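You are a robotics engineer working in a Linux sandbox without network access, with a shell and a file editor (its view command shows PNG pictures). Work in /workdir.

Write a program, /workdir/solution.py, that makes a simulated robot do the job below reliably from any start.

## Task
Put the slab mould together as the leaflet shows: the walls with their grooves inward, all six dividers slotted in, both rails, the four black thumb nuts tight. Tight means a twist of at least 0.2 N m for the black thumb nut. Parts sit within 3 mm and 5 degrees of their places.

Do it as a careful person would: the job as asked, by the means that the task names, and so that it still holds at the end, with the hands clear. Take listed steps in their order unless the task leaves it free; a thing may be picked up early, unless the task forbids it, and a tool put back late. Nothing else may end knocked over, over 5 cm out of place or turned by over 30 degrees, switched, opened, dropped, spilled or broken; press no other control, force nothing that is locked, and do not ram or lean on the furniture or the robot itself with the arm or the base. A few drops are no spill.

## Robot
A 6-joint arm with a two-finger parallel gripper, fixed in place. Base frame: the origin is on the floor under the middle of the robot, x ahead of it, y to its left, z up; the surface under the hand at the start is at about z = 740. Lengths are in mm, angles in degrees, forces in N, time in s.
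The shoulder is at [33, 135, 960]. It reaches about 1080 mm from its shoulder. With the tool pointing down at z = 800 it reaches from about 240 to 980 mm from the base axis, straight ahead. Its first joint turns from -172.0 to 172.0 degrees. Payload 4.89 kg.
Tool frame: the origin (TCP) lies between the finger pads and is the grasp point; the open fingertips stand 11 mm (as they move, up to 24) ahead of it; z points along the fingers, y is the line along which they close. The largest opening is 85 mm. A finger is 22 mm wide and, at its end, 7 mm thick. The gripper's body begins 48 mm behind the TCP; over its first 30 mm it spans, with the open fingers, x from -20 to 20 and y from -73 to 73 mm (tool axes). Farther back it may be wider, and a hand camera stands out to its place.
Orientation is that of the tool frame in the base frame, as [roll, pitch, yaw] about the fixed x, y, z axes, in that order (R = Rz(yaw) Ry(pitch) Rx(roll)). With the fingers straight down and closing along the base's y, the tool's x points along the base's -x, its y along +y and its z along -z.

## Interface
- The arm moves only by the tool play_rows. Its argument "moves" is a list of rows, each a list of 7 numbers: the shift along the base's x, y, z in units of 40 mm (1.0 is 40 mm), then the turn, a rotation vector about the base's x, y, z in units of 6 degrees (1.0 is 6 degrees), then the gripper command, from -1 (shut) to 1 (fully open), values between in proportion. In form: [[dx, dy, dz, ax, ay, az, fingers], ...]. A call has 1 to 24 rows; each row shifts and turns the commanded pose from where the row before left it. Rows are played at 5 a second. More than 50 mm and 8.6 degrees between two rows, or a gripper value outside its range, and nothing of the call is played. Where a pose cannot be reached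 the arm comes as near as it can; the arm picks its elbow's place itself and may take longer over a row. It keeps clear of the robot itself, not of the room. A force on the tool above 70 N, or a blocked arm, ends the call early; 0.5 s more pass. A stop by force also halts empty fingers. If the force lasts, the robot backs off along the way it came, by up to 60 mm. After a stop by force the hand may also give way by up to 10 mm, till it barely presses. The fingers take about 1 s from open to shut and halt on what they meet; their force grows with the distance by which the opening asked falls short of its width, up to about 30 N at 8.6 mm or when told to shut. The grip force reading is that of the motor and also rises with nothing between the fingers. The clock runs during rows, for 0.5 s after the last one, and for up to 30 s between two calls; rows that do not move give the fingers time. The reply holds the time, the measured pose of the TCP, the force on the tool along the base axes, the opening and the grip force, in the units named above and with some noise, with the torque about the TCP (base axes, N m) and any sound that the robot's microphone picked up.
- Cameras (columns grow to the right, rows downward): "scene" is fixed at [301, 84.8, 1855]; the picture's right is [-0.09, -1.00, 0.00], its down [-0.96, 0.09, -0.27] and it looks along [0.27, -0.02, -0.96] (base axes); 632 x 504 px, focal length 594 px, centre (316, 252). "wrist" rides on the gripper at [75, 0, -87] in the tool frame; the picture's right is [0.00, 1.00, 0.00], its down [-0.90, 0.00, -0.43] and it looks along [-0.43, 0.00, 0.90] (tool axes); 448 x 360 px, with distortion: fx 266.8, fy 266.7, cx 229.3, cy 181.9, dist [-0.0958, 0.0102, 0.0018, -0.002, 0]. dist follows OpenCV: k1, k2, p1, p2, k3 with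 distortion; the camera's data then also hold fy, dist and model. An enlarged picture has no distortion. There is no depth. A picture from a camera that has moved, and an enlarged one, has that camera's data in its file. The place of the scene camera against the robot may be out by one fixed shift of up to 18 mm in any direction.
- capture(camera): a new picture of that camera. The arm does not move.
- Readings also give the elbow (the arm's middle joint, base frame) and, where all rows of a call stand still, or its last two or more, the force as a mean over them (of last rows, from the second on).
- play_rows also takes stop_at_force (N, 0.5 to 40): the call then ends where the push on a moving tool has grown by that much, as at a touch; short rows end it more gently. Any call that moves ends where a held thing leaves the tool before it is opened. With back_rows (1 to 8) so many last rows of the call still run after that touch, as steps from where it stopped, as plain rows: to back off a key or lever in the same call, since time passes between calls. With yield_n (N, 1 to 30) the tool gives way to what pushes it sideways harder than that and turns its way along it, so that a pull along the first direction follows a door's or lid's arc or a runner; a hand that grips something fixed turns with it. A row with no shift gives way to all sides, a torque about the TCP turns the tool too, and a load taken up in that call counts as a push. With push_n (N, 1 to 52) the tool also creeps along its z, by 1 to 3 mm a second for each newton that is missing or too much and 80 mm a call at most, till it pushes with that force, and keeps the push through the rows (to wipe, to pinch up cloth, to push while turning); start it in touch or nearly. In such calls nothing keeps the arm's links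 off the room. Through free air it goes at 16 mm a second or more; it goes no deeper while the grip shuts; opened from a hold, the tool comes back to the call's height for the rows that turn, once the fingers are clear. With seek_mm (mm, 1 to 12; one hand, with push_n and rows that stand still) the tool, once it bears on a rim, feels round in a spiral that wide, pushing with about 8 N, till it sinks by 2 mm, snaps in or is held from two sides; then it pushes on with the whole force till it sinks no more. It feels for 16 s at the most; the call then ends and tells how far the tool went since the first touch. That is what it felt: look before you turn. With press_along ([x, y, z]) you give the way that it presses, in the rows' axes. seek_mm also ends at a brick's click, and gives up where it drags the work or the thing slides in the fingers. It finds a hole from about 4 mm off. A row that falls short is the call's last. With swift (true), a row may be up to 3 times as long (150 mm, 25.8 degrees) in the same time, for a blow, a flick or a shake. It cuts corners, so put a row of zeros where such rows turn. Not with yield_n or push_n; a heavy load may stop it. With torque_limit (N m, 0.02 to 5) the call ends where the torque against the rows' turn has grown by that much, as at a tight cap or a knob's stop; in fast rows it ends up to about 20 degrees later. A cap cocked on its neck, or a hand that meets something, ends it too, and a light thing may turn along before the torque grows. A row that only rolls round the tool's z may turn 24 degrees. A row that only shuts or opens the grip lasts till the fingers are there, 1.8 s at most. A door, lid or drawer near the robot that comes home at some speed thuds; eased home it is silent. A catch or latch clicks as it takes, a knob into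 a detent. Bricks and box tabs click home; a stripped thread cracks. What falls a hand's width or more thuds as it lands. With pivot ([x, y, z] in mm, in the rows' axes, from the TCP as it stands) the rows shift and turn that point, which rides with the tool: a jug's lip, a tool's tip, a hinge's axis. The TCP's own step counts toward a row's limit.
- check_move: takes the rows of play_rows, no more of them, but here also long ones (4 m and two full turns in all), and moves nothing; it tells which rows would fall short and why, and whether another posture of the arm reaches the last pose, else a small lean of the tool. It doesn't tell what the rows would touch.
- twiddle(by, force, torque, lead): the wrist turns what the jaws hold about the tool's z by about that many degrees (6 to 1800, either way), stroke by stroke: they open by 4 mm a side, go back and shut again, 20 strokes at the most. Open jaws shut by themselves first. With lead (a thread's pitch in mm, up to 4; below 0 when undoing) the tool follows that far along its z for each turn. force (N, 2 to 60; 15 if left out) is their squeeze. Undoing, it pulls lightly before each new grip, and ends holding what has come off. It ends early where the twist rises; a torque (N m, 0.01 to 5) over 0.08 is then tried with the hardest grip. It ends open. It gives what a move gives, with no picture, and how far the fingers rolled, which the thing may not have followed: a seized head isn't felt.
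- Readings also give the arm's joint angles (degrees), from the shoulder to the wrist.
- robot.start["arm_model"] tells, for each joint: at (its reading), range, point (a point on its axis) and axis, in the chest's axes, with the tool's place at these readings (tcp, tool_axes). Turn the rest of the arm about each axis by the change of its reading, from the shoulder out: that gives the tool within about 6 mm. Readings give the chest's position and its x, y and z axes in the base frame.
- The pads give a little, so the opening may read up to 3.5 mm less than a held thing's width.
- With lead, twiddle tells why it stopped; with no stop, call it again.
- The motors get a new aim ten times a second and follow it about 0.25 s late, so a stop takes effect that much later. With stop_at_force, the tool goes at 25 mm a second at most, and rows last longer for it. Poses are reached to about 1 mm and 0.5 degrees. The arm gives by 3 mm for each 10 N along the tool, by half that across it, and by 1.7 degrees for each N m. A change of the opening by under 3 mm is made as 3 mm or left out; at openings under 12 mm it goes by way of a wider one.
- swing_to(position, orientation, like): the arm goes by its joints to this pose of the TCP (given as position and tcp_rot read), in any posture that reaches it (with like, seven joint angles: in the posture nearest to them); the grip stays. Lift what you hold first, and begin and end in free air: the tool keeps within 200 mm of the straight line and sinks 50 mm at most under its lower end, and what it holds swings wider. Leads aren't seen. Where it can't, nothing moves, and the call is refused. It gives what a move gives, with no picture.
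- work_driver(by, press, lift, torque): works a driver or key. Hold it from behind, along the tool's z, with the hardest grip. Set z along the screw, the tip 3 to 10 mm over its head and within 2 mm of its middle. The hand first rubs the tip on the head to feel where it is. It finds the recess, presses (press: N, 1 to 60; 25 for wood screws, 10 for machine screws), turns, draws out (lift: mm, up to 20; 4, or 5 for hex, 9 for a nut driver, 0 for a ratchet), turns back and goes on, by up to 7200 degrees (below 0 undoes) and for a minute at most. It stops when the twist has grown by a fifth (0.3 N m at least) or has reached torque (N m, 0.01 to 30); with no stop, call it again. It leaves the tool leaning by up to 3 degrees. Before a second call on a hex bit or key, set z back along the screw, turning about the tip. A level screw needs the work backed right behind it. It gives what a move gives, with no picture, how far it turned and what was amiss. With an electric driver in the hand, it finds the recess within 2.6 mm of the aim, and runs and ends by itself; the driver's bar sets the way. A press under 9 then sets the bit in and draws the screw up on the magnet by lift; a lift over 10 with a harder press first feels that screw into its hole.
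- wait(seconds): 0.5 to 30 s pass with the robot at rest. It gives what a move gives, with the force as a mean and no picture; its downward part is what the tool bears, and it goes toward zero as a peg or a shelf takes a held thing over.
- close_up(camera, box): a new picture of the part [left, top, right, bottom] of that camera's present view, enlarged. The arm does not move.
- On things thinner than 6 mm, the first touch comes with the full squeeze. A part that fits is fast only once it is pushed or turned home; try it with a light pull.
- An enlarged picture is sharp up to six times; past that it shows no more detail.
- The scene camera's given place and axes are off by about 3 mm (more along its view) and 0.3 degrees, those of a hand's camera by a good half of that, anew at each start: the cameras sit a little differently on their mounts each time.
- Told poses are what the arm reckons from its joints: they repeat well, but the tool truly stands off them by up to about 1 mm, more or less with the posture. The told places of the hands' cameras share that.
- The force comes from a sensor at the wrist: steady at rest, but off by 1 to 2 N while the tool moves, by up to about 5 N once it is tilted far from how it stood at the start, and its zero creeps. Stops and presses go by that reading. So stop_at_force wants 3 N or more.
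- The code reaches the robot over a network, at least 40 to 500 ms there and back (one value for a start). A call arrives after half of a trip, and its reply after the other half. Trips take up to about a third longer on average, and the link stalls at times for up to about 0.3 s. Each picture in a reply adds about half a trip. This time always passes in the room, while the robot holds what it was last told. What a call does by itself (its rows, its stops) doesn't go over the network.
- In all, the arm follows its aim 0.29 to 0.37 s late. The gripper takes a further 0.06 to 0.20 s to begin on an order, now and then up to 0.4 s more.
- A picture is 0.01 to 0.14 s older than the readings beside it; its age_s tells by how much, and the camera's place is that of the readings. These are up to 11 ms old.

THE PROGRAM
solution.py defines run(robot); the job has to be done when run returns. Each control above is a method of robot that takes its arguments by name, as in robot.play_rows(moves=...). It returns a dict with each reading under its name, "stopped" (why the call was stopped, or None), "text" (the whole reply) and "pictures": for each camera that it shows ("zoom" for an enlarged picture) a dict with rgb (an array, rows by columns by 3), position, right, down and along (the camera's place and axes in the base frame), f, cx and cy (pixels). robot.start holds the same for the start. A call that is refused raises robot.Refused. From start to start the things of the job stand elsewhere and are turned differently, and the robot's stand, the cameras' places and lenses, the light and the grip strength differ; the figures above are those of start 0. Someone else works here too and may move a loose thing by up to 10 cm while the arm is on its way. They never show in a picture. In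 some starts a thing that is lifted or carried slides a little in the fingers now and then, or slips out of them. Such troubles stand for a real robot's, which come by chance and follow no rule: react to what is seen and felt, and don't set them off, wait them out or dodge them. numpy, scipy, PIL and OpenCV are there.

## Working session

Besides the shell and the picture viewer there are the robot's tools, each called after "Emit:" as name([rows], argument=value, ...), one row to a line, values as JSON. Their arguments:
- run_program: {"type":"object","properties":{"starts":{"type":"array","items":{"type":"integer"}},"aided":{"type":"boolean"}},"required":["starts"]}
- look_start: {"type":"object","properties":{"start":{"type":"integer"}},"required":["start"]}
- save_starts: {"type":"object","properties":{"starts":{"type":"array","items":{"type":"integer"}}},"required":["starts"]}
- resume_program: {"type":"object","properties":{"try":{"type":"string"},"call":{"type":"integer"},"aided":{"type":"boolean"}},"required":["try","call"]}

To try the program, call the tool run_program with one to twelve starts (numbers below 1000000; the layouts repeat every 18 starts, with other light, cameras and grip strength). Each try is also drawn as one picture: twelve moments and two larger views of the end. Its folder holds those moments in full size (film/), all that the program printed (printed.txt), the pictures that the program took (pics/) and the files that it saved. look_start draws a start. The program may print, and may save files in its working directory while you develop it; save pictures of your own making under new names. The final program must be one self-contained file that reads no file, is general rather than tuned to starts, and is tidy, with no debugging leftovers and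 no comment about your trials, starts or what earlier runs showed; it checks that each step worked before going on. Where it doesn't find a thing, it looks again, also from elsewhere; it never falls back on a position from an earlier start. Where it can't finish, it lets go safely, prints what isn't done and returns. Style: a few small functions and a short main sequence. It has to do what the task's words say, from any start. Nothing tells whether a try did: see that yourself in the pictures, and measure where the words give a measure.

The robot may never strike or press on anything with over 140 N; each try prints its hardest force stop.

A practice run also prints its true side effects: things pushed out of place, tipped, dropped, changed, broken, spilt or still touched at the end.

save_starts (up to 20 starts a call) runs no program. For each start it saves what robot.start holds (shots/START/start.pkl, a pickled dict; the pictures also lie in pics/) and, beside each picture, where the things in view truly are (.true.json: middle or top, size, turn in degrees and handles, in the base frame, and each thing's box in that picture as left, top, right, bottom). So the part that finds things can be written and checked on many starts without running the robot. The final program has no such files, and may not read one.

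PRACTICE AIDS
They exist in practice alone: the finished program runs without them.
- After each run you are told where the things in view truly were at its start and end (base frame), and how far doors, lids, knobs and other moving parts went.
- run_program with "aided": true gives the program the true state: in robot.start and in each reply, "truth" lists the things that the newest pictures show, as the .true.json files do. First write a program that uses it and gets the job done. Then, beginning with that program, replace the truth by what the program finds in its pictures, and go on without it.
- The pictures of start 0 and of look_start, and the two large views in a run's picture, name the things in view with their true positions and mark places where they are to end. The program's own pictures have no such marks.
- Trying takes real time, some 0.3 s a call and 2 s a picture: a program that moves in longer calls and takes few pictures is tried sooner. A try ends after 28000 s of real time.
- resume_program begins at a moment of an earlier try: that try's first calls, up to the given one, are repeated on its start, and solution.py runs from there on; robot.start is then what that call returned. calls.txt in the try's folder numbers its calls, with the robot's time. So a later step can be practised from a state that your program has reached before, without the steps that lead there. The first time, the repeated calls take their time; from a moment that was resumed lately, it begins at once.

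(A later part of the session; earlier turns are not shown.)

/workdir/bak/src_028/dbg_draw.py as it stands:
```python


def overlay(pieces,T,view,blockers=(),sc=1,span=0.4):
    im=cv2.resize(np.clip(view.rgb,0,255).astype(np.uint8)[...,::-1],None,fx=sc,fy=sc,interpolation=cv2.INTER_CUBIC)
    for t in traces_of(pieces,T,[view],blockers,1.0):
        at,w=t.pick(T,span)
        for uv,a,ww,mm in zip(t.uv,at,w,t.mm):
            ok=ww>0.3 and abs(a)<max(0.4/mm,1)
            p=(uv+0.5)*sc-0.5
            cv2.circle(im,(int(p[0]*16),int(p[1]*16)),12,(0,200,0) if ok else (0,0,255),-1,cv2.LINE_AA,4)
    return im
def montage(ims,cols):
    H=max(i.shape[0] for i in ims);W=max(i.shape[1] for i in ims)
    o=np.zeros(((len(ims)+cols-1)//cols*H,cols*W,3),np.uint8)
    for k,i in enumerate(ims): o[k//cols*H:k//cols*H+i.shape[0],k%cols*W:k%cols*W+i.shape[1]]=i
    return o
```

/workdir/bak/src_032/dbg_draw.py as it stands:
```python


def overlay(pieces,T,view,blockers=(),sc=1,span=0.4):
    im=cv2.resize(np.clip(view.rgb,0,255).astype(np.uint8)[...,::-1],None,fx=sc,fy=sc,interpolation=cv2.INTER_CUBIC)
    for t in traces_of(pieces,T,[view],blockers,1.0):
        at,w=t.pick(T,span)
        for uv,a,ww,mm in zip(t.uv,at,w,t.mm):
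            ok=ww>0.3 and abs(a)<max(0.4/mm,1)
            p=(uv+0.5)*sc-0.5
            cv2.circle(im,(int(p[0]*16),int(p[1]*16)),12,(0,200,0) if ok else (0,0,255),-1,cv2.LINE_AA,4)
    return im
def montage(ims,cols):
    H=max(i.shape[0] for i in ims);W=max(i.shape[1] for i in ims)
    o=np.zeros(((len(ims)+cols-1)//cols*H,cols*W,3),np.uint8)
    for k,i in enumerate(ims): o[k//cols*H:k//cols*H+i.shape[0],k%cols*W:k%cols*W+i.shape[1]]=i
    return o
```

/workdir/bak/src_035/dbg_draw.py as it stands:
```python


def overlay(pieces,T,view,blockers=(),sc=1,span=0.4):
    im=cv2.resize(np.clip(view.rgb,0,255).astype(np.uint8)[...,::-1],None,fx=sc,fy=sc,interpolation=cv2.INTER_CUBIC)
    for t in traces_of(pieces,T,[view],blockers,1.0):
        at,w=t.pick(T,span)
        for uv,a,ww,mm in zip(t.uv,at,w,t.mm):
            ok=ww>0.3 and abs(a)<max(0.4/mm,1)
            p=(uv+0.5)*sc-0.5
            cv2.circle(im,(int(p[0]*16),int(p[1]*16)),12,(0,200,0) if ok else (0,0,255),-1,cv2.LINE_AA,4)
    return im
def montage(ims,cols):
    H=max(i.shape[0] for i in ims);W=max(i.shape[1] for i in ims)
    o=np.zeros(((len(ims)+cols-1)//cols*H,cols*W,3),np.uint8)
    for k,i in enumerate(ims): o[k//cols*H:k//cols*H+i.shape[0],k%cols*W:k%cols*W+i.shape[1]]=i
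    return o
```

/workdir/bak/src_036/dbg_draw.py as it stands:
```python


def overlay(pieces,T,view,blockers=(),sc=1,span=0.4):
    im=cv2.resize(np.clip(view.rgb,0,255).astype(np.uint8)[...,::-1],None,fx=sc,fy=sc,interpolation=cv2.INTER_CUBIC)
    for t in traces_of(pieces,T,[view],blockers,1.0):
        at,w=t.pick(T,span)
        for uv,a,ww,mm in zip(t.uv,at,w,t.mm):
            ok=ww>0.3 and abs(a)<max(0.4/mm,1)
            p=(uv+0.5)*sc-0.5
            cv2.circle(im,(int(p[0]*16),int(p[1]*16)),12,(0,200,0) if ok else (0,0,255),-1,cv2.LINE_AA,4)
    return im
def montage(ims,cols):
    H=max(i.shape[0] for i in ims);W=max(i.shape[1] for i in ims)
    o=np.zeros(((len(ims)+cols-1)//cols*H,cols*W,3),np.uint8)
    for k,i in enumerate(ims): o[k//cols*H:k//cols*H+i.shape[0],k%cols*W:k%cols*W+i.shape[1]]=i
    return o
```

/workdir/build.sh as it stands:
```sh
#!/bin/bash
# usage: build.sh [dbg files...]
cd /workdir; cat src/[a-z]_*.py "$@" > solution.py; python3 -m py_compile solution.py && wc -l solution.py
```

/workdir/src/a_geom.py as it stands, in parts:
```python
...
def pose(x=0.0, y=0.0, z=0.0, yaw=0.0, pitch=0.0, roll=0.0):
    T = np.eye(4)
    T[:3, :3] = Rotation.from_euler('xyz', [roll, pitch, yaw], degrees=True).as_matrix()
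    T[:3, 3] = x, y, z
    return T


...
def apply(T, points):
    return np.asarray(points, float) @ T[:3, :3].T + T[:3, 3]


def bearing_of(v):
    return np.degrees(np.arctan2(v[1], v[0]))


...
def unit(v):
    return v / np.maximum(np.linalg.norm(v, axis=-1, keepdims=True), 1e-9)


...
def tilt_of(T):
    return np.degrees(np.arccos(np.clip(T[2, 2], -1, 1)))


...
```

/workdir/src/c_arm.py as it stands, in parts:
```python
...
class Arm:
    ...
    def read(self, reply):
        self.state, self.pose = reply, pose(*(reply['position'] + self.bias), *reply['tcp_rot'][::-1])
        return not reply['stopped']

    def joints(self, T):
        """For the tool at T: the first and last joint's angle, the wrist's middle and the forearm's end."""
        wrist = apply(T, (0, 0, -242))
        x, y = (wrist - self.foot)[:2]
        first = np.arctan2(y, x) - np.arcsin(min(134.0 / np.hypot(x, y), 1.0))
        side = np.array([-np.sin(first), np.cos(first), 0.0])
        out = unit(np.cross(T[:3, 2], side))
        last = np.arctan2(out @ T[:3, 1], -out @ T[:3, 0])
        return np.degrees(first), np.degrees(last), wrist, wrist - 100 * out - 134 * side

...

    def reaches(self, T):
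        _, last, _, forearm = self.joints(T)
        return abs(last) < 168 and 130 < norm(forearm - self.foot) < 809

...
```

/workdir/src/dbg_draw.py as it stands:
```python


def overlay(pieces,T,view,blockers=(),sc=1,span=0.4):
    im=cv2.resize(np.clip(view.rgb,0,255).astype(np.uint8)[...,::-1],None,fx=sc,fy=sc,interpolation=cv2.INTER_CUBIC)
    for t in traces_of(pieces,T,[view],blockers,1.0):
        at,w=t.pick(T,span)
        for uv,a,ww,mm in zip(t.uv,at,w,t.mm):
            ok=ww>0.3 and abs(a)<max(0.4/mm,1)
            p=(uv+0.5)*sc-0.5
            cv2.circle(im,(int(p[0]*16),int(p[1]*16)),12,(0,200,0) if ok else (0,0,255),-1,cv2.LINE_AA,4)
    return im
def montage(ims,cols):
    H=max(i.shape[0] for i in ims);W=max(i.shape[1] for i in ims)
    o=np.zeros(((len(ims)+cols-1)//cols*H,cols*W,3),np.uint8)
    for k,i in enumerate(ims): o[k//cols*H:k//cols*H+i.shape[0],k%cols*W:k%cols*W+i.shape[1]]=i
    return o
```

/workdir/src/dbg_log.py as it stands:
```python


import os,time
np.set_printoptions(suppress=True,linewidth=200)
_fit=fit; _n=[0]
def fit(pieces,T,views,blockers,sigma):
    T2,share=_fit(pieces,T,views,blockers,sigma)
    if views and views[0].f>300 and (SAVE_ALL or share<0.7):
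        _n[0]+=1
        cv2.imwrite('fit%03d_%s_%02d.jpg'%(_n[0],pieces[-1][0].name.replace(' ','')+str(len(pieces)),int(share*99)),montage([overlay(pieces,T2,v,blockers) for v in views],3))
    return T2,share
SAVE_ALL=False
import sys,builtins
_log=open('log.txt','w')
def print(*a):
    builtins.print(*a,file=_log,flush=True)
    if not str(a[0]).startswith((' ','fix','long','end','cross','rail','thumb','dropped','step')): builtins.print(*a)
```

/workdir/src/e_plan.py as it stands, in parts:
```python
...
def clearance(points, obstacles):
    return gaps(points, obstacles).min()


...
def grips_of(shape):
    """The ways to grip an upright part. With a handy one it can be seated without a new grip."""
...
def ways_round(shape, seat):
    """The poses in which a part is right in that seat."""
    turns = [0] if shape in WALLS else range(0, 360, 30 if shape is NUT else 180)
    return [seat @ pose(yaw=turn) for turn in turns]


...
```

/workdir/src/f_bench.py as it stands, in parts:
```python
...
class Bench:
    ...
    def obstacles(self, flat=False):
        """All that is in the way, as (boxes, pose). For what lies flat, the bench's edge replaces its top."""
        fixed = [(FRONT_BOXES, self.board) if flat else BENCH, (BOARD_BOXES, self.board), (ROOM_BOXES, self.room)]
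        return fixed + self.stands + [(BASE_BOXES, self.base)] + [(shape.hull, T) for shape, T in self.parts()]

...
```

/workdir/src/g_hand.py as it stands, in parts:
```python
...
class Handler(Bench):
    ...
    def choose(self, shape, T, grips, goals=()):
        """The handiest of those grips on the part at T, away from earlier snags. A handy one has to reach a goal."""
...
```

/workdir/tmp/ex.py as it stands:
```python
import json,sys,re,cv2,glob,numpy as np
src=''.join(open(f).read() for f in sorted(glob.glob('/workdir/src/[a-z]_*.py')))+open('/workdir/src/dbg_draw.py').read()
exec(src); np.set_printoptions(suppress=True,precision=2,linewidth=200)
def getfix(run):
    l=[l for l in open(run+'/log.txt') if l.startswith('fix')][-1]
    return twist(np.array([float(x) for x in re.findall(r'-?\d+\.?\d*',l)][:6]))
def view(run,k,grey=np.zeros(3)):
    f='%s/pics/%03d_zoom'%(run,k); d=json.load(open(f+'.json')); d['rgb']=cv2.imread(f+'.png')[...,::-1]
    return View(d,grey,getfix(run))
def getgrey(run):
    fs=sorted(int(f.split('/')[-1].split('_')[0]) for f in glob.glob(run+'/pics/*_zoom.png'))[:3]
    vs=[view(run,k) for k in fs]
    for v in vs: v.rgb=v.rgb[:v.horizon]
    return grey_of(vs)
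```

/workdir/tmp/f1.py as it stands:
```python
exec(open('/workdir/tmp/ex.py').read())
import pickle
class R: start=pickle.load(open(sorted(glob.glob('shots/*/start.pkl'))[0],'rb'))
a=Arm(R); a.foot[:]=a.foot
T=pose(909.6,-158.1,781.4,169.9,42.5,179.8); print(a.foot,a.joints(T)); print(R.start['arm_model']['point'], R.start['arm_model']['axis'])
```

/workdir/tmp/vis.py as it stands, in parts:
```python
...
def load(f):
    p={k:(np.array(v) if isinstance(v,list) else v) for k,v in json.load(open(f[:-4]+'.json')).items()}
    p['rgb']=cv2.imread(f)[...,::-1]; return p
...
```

```bash
cd /workdir && cp -r src bak/src_038 && python3 - <<'E'
p='src/c_arm.py'; s=open(p).read()
old=s[s.index("    def joints(self, T):"):s.index("    def reaches(self, T):")]
new='''    def links(self, T):
        """For the tool at T: the wrist's middle, and the axes of the two joints before it."""
        wrist = apply(T, (0, 0, -242))
        x, y = (wrist - self.foot)[:2]
        first = np.arctan2(y, x) - np.arcsin(min(134.0 / np.hypot(x, y), 1.0))
        side = np.array([-np.sin(first), np.cos(first), 0.0])
        return wrist, unit(np.cross(T[:3, 2], side)), side

    def joints(self, T):
        """For the tool at T: the first and last joint's angle, the wrist's middle and the forearm's end."""
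        wrist, out, side = self.links(T)
        last = bearing_of((-out @ T[:3, 0], out @ T[:3, 1]))
        return bearing_of((side[1], -side[0])), last, wrist, wrist - 100 * out - 134 * side

    def wrist(self, T):
        """Points along the middle of the wrist's three housings."""
        wrist, out, side = self.links(T)
        corner = wrist - 100 * out
        ends = [apply(T, [(0, 0, -150), (0, 0, -260)]), (wrist, corner - 25 * out), (corner, corner - 150 * side)]
        return np.vstack([np.linspace(start, end, 6) for start, end in ends])

'''
s=s.replace(old,new); open(p,'w').write(s)
E
python3 tmp/f1.py; ls shots | tr '\n' ' '; ls shots/17 shots/17/pics; cat shots/17/pics/*scene*.true.json | head -c 2500; cat src/dbg_truth.py src/dbg_inject.py
```

```text
[ 60.1   0.  959.8] (np.float64(-21.741495417844064), np.float64(-8.641268515921446), array([ 748.49, -130.26,  959.82]), array([ 629.7 , -227.15,  893.07]))
[[60.0, 0.0, 0.0], [33.3, 135.4, 0.0], [33.3, 135.4, 0.0], [-13.2, -7.3, 418.6], [367.3, 67.7, 361.2], [342.7, 192.3, 361.2], [440.9, 211.6, 261.3]] [[0.0, 0.0, 1.0], [-0.1935, 0.9811, 0.0], [0.0, 0.0, 0.0], [-0.1935, 0.9811, 0.0], [0.1935, -0.9811, 0.0], [-0.9811, -0.1935, -0.0008], [0.0009, -0.0003, -1.0]]
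0 1 10 100 1001 11 12 13 14 15 16 17 18 19 2 20 21 3 35 4 5 53 6 7 8 9 shots/17:
pics
start.pkl

shots/17/pics:
000_scene.json
000_scene.png
000_scene.true.json
000_wrist.json
000_wrist.png
000_wrist.true.json
{"time_s": 0.0, "things": [{"name": "slab mould base", "centre": [600.0, -397.0, 784.0], "size": [290.0, 230.0, 88.0], "yaw": -147.0, "tilt": 0, "foot_top_z": [740.0, 828.0], "box": [213, 176, 371, 315]}, {"name": "long wall", "centre": [519.0, -171.0, 762.0], "size": [264.0, 24.0, 45.0], "yaw": 56.0, "tilt": 0, "foot_top_z": [740.0, 785.0], "box": [204, 294, 234, 314]}, {"name": "end wall", "centre": [455.0, -661.0, 762.0], "size": [166.0, 16.0, 45.0], "yaw": -136.0, "tilt": 0, "foot_top_z": [740.0, 785.0], "box": [383, 281, 449, 349]}, {"name": "long divider", "centre": [366.0, -601.0, 769.0], "size": [224.0, 4.0, 44.0], "yaw": -139.0, "tilt": 0, "foot_top_z": [747.0, 791.0], "box": [349, 308, 428, 399]}, {"name": "clamp rail", "centre": [842.0, -170.0, 756.0], "size": [212.0, 20.0, 9.0], "yaw": -136.0, "tilt": 0, "foot_top_z": [752.0, 761.0], "box": [170, 133, 231, 191]}, {"name": "long wall", "centre": [1070.0, -255.0, 762.0], "size": [264.0, 24.0, 45.0], "yaw": 128.0, "tilt": 0, "foot_top_z": [740.0, 785.0], "box": [196, 58, 290, 122]}, {"name": "end wall", "centre": [505.0, -723.0, 762.0], "size": [166.0, 16.0, 45.0], "yaw": -126.0, "tilt": 0, "foot_top_z": [740.0, 785.0], "box": [408, 265, 483, 323]}, {"name": "long divider", "centre": [389.0, -627.0, 769.0], "size": [224.0, 4.0, 44.0], "yaw": -139.0, "tilt": 0, "foot_top_z": [747.0, 791.0], "box": [362, 298, 441, 388]}, {"name": "clamp rail", "centre": [879.0, -209.0, 756.0], "size": [212.0, 20.0, 9.0], "yaw": -136.0, "tilt": 0, "foot_top_z": [752.0, 761.0], "box": [188, 121, 250, 179]}, {"name": "cross divider",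 "centre": [277.0, -498.0, 769.0], "size": [156.0, 4.0, 44.0], "yaw": -139.0, "tilt": 0, "foot_top_z": [747.0, 791.0], "box": [308, 360, 362, 429]}, {"name": "cross divider", "centre": [300.0, -524.0, 769.0], "size": [156.0, 4.0, 44.0], "yaw": -139.0, "tilt": 0, "foot_top_z": [747.0, 791.0], "box": [321, 349, 375, 418]}, {"name": "cross divider", "centre": [322.0, -549.0, 769.0], "size": [156.0, 4.0, 44.0], "yaw": -139.0, "tilt": 0, "foot_top_z": [747.0, 791.0], "box": [334, 339, 389, 407]}, {"name": "cross divider", "centre": [344.0, -575.0, 769.0], "size": [156.0, 4.0, 44.0], "yaw": -139.0, "tilt": 0, "foot_top_z": [747.0, 791.0], "box": [347, 329, 402, 396]}, {"name": "black thumb nut", "centre": [764.0, -117.0, 748.0], "size": [26.0, 26.0, 16.0], "yaw": 163.0, "tilt": 0, "foot_top_z": [740.0, 756.0], "box": [167, 183, 179, 195]}, {"name": "black thumb nut", "centre": [797.0, -75.0, 748.

NAMES={'long wall':LONG_WALL,'end wall':END_WALL,'long divider':LONG_DIVIDER,'cross divider':CROSS_DIVIDER,'clamp rail':RAIL,'black thumb nut':NUT}
def truth_survey(self):
    arm=self.arm
    arm.move(raised(arm.pose,1080-arm.pose[2,3]))
    arm.move(*arm.between(arm.pose,downward(130,-450,1080,110)))
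    r=self.robot.capture(camera='scene')
    for t in r['truth']:
        c=t['centre']
        if t['name']=='slab mould base': self.base=pose(c[0],c[1],FLOOR,t['yaw'])
        elif t['name'] in NAMES: sh=NAMES[t['name']]; self.loose.append((sh,pose(c[0],c[1],sh.rest,t['yaw']+180)))
    self.boards=[pose(758,-218,740,-92.7)]
Job.survey=truth_survey
_ts=truth_survey
def ts2(self):
    _ts(self)
    if sum(s is NUT for s,_ in self.loose)<4: self.loose.append((NUT,pose(701,41,NUT.rest)))
Job.survey=ts2


# injects slips out of the fingers at random moments of a carry
_start=int(os.getcwd().split('start')[-1]); _rng=np.random.default_rng(_start); _S=dict(n=None,drops=0,job=None,truth={})
P_DROP,MAX_DROPS,ROWS=0.3,4,(2,20)
_take=Handler.take
def take(self,shape,T,grip,beyond=0.0):
    _S['n']=None; _S['job']=self
    _take(self,shape,T,grip,beyond)
    P=P_DROP if _start%3==0 else 0.6*(shape is NUT)
    if _S['drops']<MAX_DROPS and _rng.random()<(P/3 if beyond else P): _S['n']=int(_rng.integers(*ROWS))
Handler.take=take
_play=Arm.play
def play(self,rows,**options):
    job=_S['job']
    if _S['n'] is None or options or not job.held: return _play(self,rows,**options)
    if len(rows)<=_S['n']:
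        _S['n']-=len(rows); return _play(self,rows)
    n=_S['n']; _S['n']=None; _S['drops']+=1
    rows=rows[:n+3]+self.still(max(0,n+3-len(rows)))
    w=(self.state['grip_width']+12)/42.5-1
    rows=[r if k<max(n-2,0) else r[:6]+[w] for k,r in enumerate(rows)]
    try: _play(self,rows); _play(self,self.still(5))
    except Trouble: pass
    print('  DROP',self.pose[:3,3].round(),apply(inv(job.base),self.pose[:3,3]).round())
    raise Trouble('injected')
Arm.play=play
_ask=Arm.ask; _KEYS=set()
def ask(self,control,**a):
    r=_ask(self,control,**a)
    if control=='close_up' and _S.get('hunting'): _S['seen'].extend(r.get('truth',[]))
    if control!='close_up' and ('force' in (r.get('stopped') or '') and 'stop_at_force' not in a or 'blocked' in (r.get('stopped') or '')): print('  HARD',r['stopped'][:100],r['position'],r['force'])
    if control=='close_up': _S['last']=r.get('truth',[])
    if control not in ('close_up','check_move'):
        for k in r:
            if k.startswith('out of reach'): print('  SHORT',str(r[k])[:90],np.round(r['position']),sys._getframe(4).f_code.co_name)
    return r
Arm.ask=ask
_hunt=Bench.hunt
def hunt(self,shape,near):
    _S['hunting']=True; _S['seen']=[]; T=None
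    try:
        T=_hunt(self,shape,near); return T
    finally:
        _S['hunting']=False
        known=[apply(K,(0,0,-shape.size[2]/2)) for s,K in self.parts() if s is shape]
        ts={tuple(np.round(t['centre'])):t for t in _S['seen'] if t['name'].endswith(shape.name) and not any(norm(np.array(t['centre'])-k)<9 for k in known)}
        print('  truth',[([int(v) for v in c],round(t['tilt']),apply(inv(self.base),c).round().astype(int).tolist()) for c,t in list(ts.items())[:2]])
Bench.hunt=hunt
_screw=Job.screw
def screw(self,seat):
    r=_screw(self,seat); _S.setdefault('nuts',[]).append((seat,self.gripped)); return r
Job.screw=screw
_let_go=Job.let_go
def let_go(self):
    if len(self.placed)==16 and RETIGHT:
        arm=self.arm
        for seat,g in _S['nuts'][-4:]:
            tool=self.base@seat@inv(g); arm.opening=37.; self.travel(above(tool)); arm.move(raised(tool,20)); arm.feel(tool)
            arm.read(arm.ask('twiddle',by=360,lead=1.0,torque=0.2)); print('  again',arm.state['fingers rolled'],arm.state['strokes'],arm.state['stopped'][:90])
            arm.move(raised(arm.pose,30),step=12.,rest=0)
        print(' '+arm.state['text'][:0])
    _let_go(self)
Job.let_go=let_go
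RETIGHT=False

import pickle
_sl=Handler.sight_loose
def sight_loose(self,shape,T):
    found=None
    try:
        found=_sl(self,shape,T); return found
    finally:
        F=T if found is None else found; c=apply(F,(0,0,-shape.size[2]/2))
        ts=sorted((norm(np.array(t['centre'])-c),k,t) for k,t in enumerate(_S['last']) if t['name'].endswith(shape.name))
        if ts and shape is not NUT:
            e=apply(inv(F),ts[0][2]['centre'])[:2]
            if found is None or abs(e).max()>1.7 or ts[0][2]['tilt']>2: print('  lerr',e.round(1),ts[0][2]['tilt'])
Handler.sight_loose=sight_loose
```

```bash
cd /workdir && ls runs | sed 's/_start.*//' | uniq -c | tr '\n' ' '; ls -d runs/03[3-7]*; for r in runs/*_start17 runs/*_start35 runs/*_start53 runs/*_start71 runs/*_start125 runs/*_start143 runs/*_start161 runs/*_start179 runs/*_start197; do [ -f $r/log.txt ] && echo $r && grep -h '  grip' $r/log.txt | awk '{printf "%s ", $6} END {print ""}'; done
```

```text
      1 002       1 003       1 004       1 006       1 007       4 008       1 009       1 010       1 011       1 012       1 013       1 014       1 015       1 016       1 017       1 018       1 019       9 020       2 021       9 022       8 023      10 024       5 025      12 026      12 027      12 028       1 029       1 030      12 031       6 032      12 033       4 034      10 035       8 036      12 037       1 038 runs/033_start182
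runs/033_start183
runs/033_start185
runs/033_start187
runs/033_start188
runs/033_start190
runs/033_start192
runs/033_start193
runs/033_start194
runs/033_start195
runs/033_start196
runs/033_start197
runs/034_start182
runs/034_start190
runs/034_start194
runs/034_start196
runs/035_start180
runs/035_start181
runs/035_start182
runs/035_start184
runs/035_start186
runs/035_start189
runs/035_start190
runs/035_start191
runs/035_start194
runs/035_start196
runs/036_start165
runs/036_start168
runs/036_start170
runs/036_start172
runs/036_start173
runs/036_start175
runs/036_start176
runs/036_start177
runs/037_start160
runs/037_start162
runs/037_start163
runs/037_start167
runs/037_start169
runs/037_start171
runs/037_start173
runs/037_start174
runs/037_start178
runs/037_start179
runs/037_start61
runs/037_start65
runs/023_start71
8.0 8.0 6.0 6.0 8.0 8.0 8.0 8.0 8.0 8.0 7.7 7.1 8.0 8.0 7.9 8.0 
runs/026_start125
8.0 8.0 6.0 6.0 8.0 8.0 8.0 8.0 8.0 8.0 7.5 7.7 8.0 8.0 8.0 8.0 7.9 7.9 8.0 7.9 8.0 8.0 8.0 8.0 8.0 8.0 
runs/027_start143
0 0 36 36 0 0 0 0 0 0 0 0 0 0 0 0 0 0 0 0 0 0 0 0 0 0 0 0 0 0 0 0 0 0 
runs/031_start161
0 0 0 0 0 0 0 0 0 0 0 36 36 12 0 0 0 0 0 0 0 0 0 0 0 0 0 0 0 0 0 0 0 0 0 0 0 0 0 0 0 0 0 0 0 0 0 0 
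runs/037_start179
0 0 36 36 0 0 0 0 0 0 0 0 0 0 0 0 0 0 0 0 0 0 0 0 0 0 0 0 42 42 0 0 0 0 0 0 0 28 0 42 28 0 0 0 0 42 42 0 0 0 0 0 
```

```bash
cd /workdir && cat > tmp/w1.py <<'E'
exec(open('/workdir/tmp/ex.py').read())
import pickle,io,contextlib
NAMES={'long wall':LONG_WALL,'end wall':END_WALL,'long divider':LONG_DIVIDER,'cross divider':CROSS_DIVIDER,'clamp rail':RAIL,'black thumb nut':NUT}
def oldwrist(self,T):
    _, _, wrist, forearm = self.joints(T)
    return np.vstack([apply(T, np.linspace((0, 0, -150), (0, 0, -260), 4)), np.linspace(wrist, forearm, 5)])
new=Arm.wrist
Arm.clears=lambda s,p:True
for n in range(18):
    class R: start=pickle.load(open('shots/%d/start.pkl'%n,'rb'))
    th=json.load(open('shots/%d/pics/000_scene.true.json'%n))['things']+json.load(open('shots/%d/pics/000_wrist.true.json'%n))['things']
    th=list({tuple(t['centre']):t for t in th}.values())
    j=Job(R); j.board=pose(3000,0,740,-90); j.room=pose(3000,3000,740,-90); j.lane=lambda T:T
    for t in th:
        c=t['centre']
        if t['name']=='slab mould base': j.base=pose(c[0],c[1],FLOOR,t['yaw'])
        elif t['name'] in NAMES: sh=NAMES[t['name']]; j.loose.append((sh,pose(c[0],c[1],sh.rest,t['yaw'])))
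    if j.base is None: print(n,'no base'); continue
    out=[]
    for shape,seat,*_ in SEATS:
        f=sorted((norm((T-j.base)[:2,3]),k) for k,(s,T) in enumerate(j.loose) if s is shape)
        if f:
            _,T=j.loose.pop(f[0][1]); res=[]
            for w in (oldwrist,new):
                Arm.wrist=w
                with contextlib.redirect_stdout(io.StringIO()):
                    try: g=j.choose(shape,T,list(grips_of(shape)),ways_round(shape,j.base@seat)); res.append((round(g.cost,1),round(180-tilt_of(T@g.before)),round(clearance(new(j.arm,T@g.before),j.obstacles()))))
                    except Trouble: res.append(None)
            if res[0]!=res[1] or res[1] is None or res[1][1]>12: out.append((shape.name,res))
        j.placed.append((shape,seat))
    print(n,len(th),out,flush=True)
E
time python3 tmp/w1.py
```

```text
0 16 []
1 16 []
2 16 [('end wall', [(np.float64(5.3), 13, 151), (np.float64(5.3), 13, 151)])]
3 16 []
4 16 []
5 16 [('end wall', [(np.float64(5.1), 13, 189), (np.float64(5.1), 13, 189)])]
6 16 []
7 16 []
8 16 []
9 16 []
10 16 []
11 16 []
12 16 []
13 16 []
14 16 [('end wall', [(np.float64(3.8), 13, 175), (np.float64(3.8), 13, 175)])]
15 16 []
16 16 [('end wall', [(np.float64(13.8), 27, 127), (np.float64(13.8), 27, 127)])]
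17 16 [('long wall', [(np.float64(13.6), 36, 147), (np.float64(13.6), 36, 147)])]
real	1m20.215s
user	1m18.617s
sys	0m1.463s
```

```bash
cd /workdir && ./build.sh src/dbg_draw.py src/dbg_log.py src/dbg_inject.py
```

```text
1671 solution.py
```

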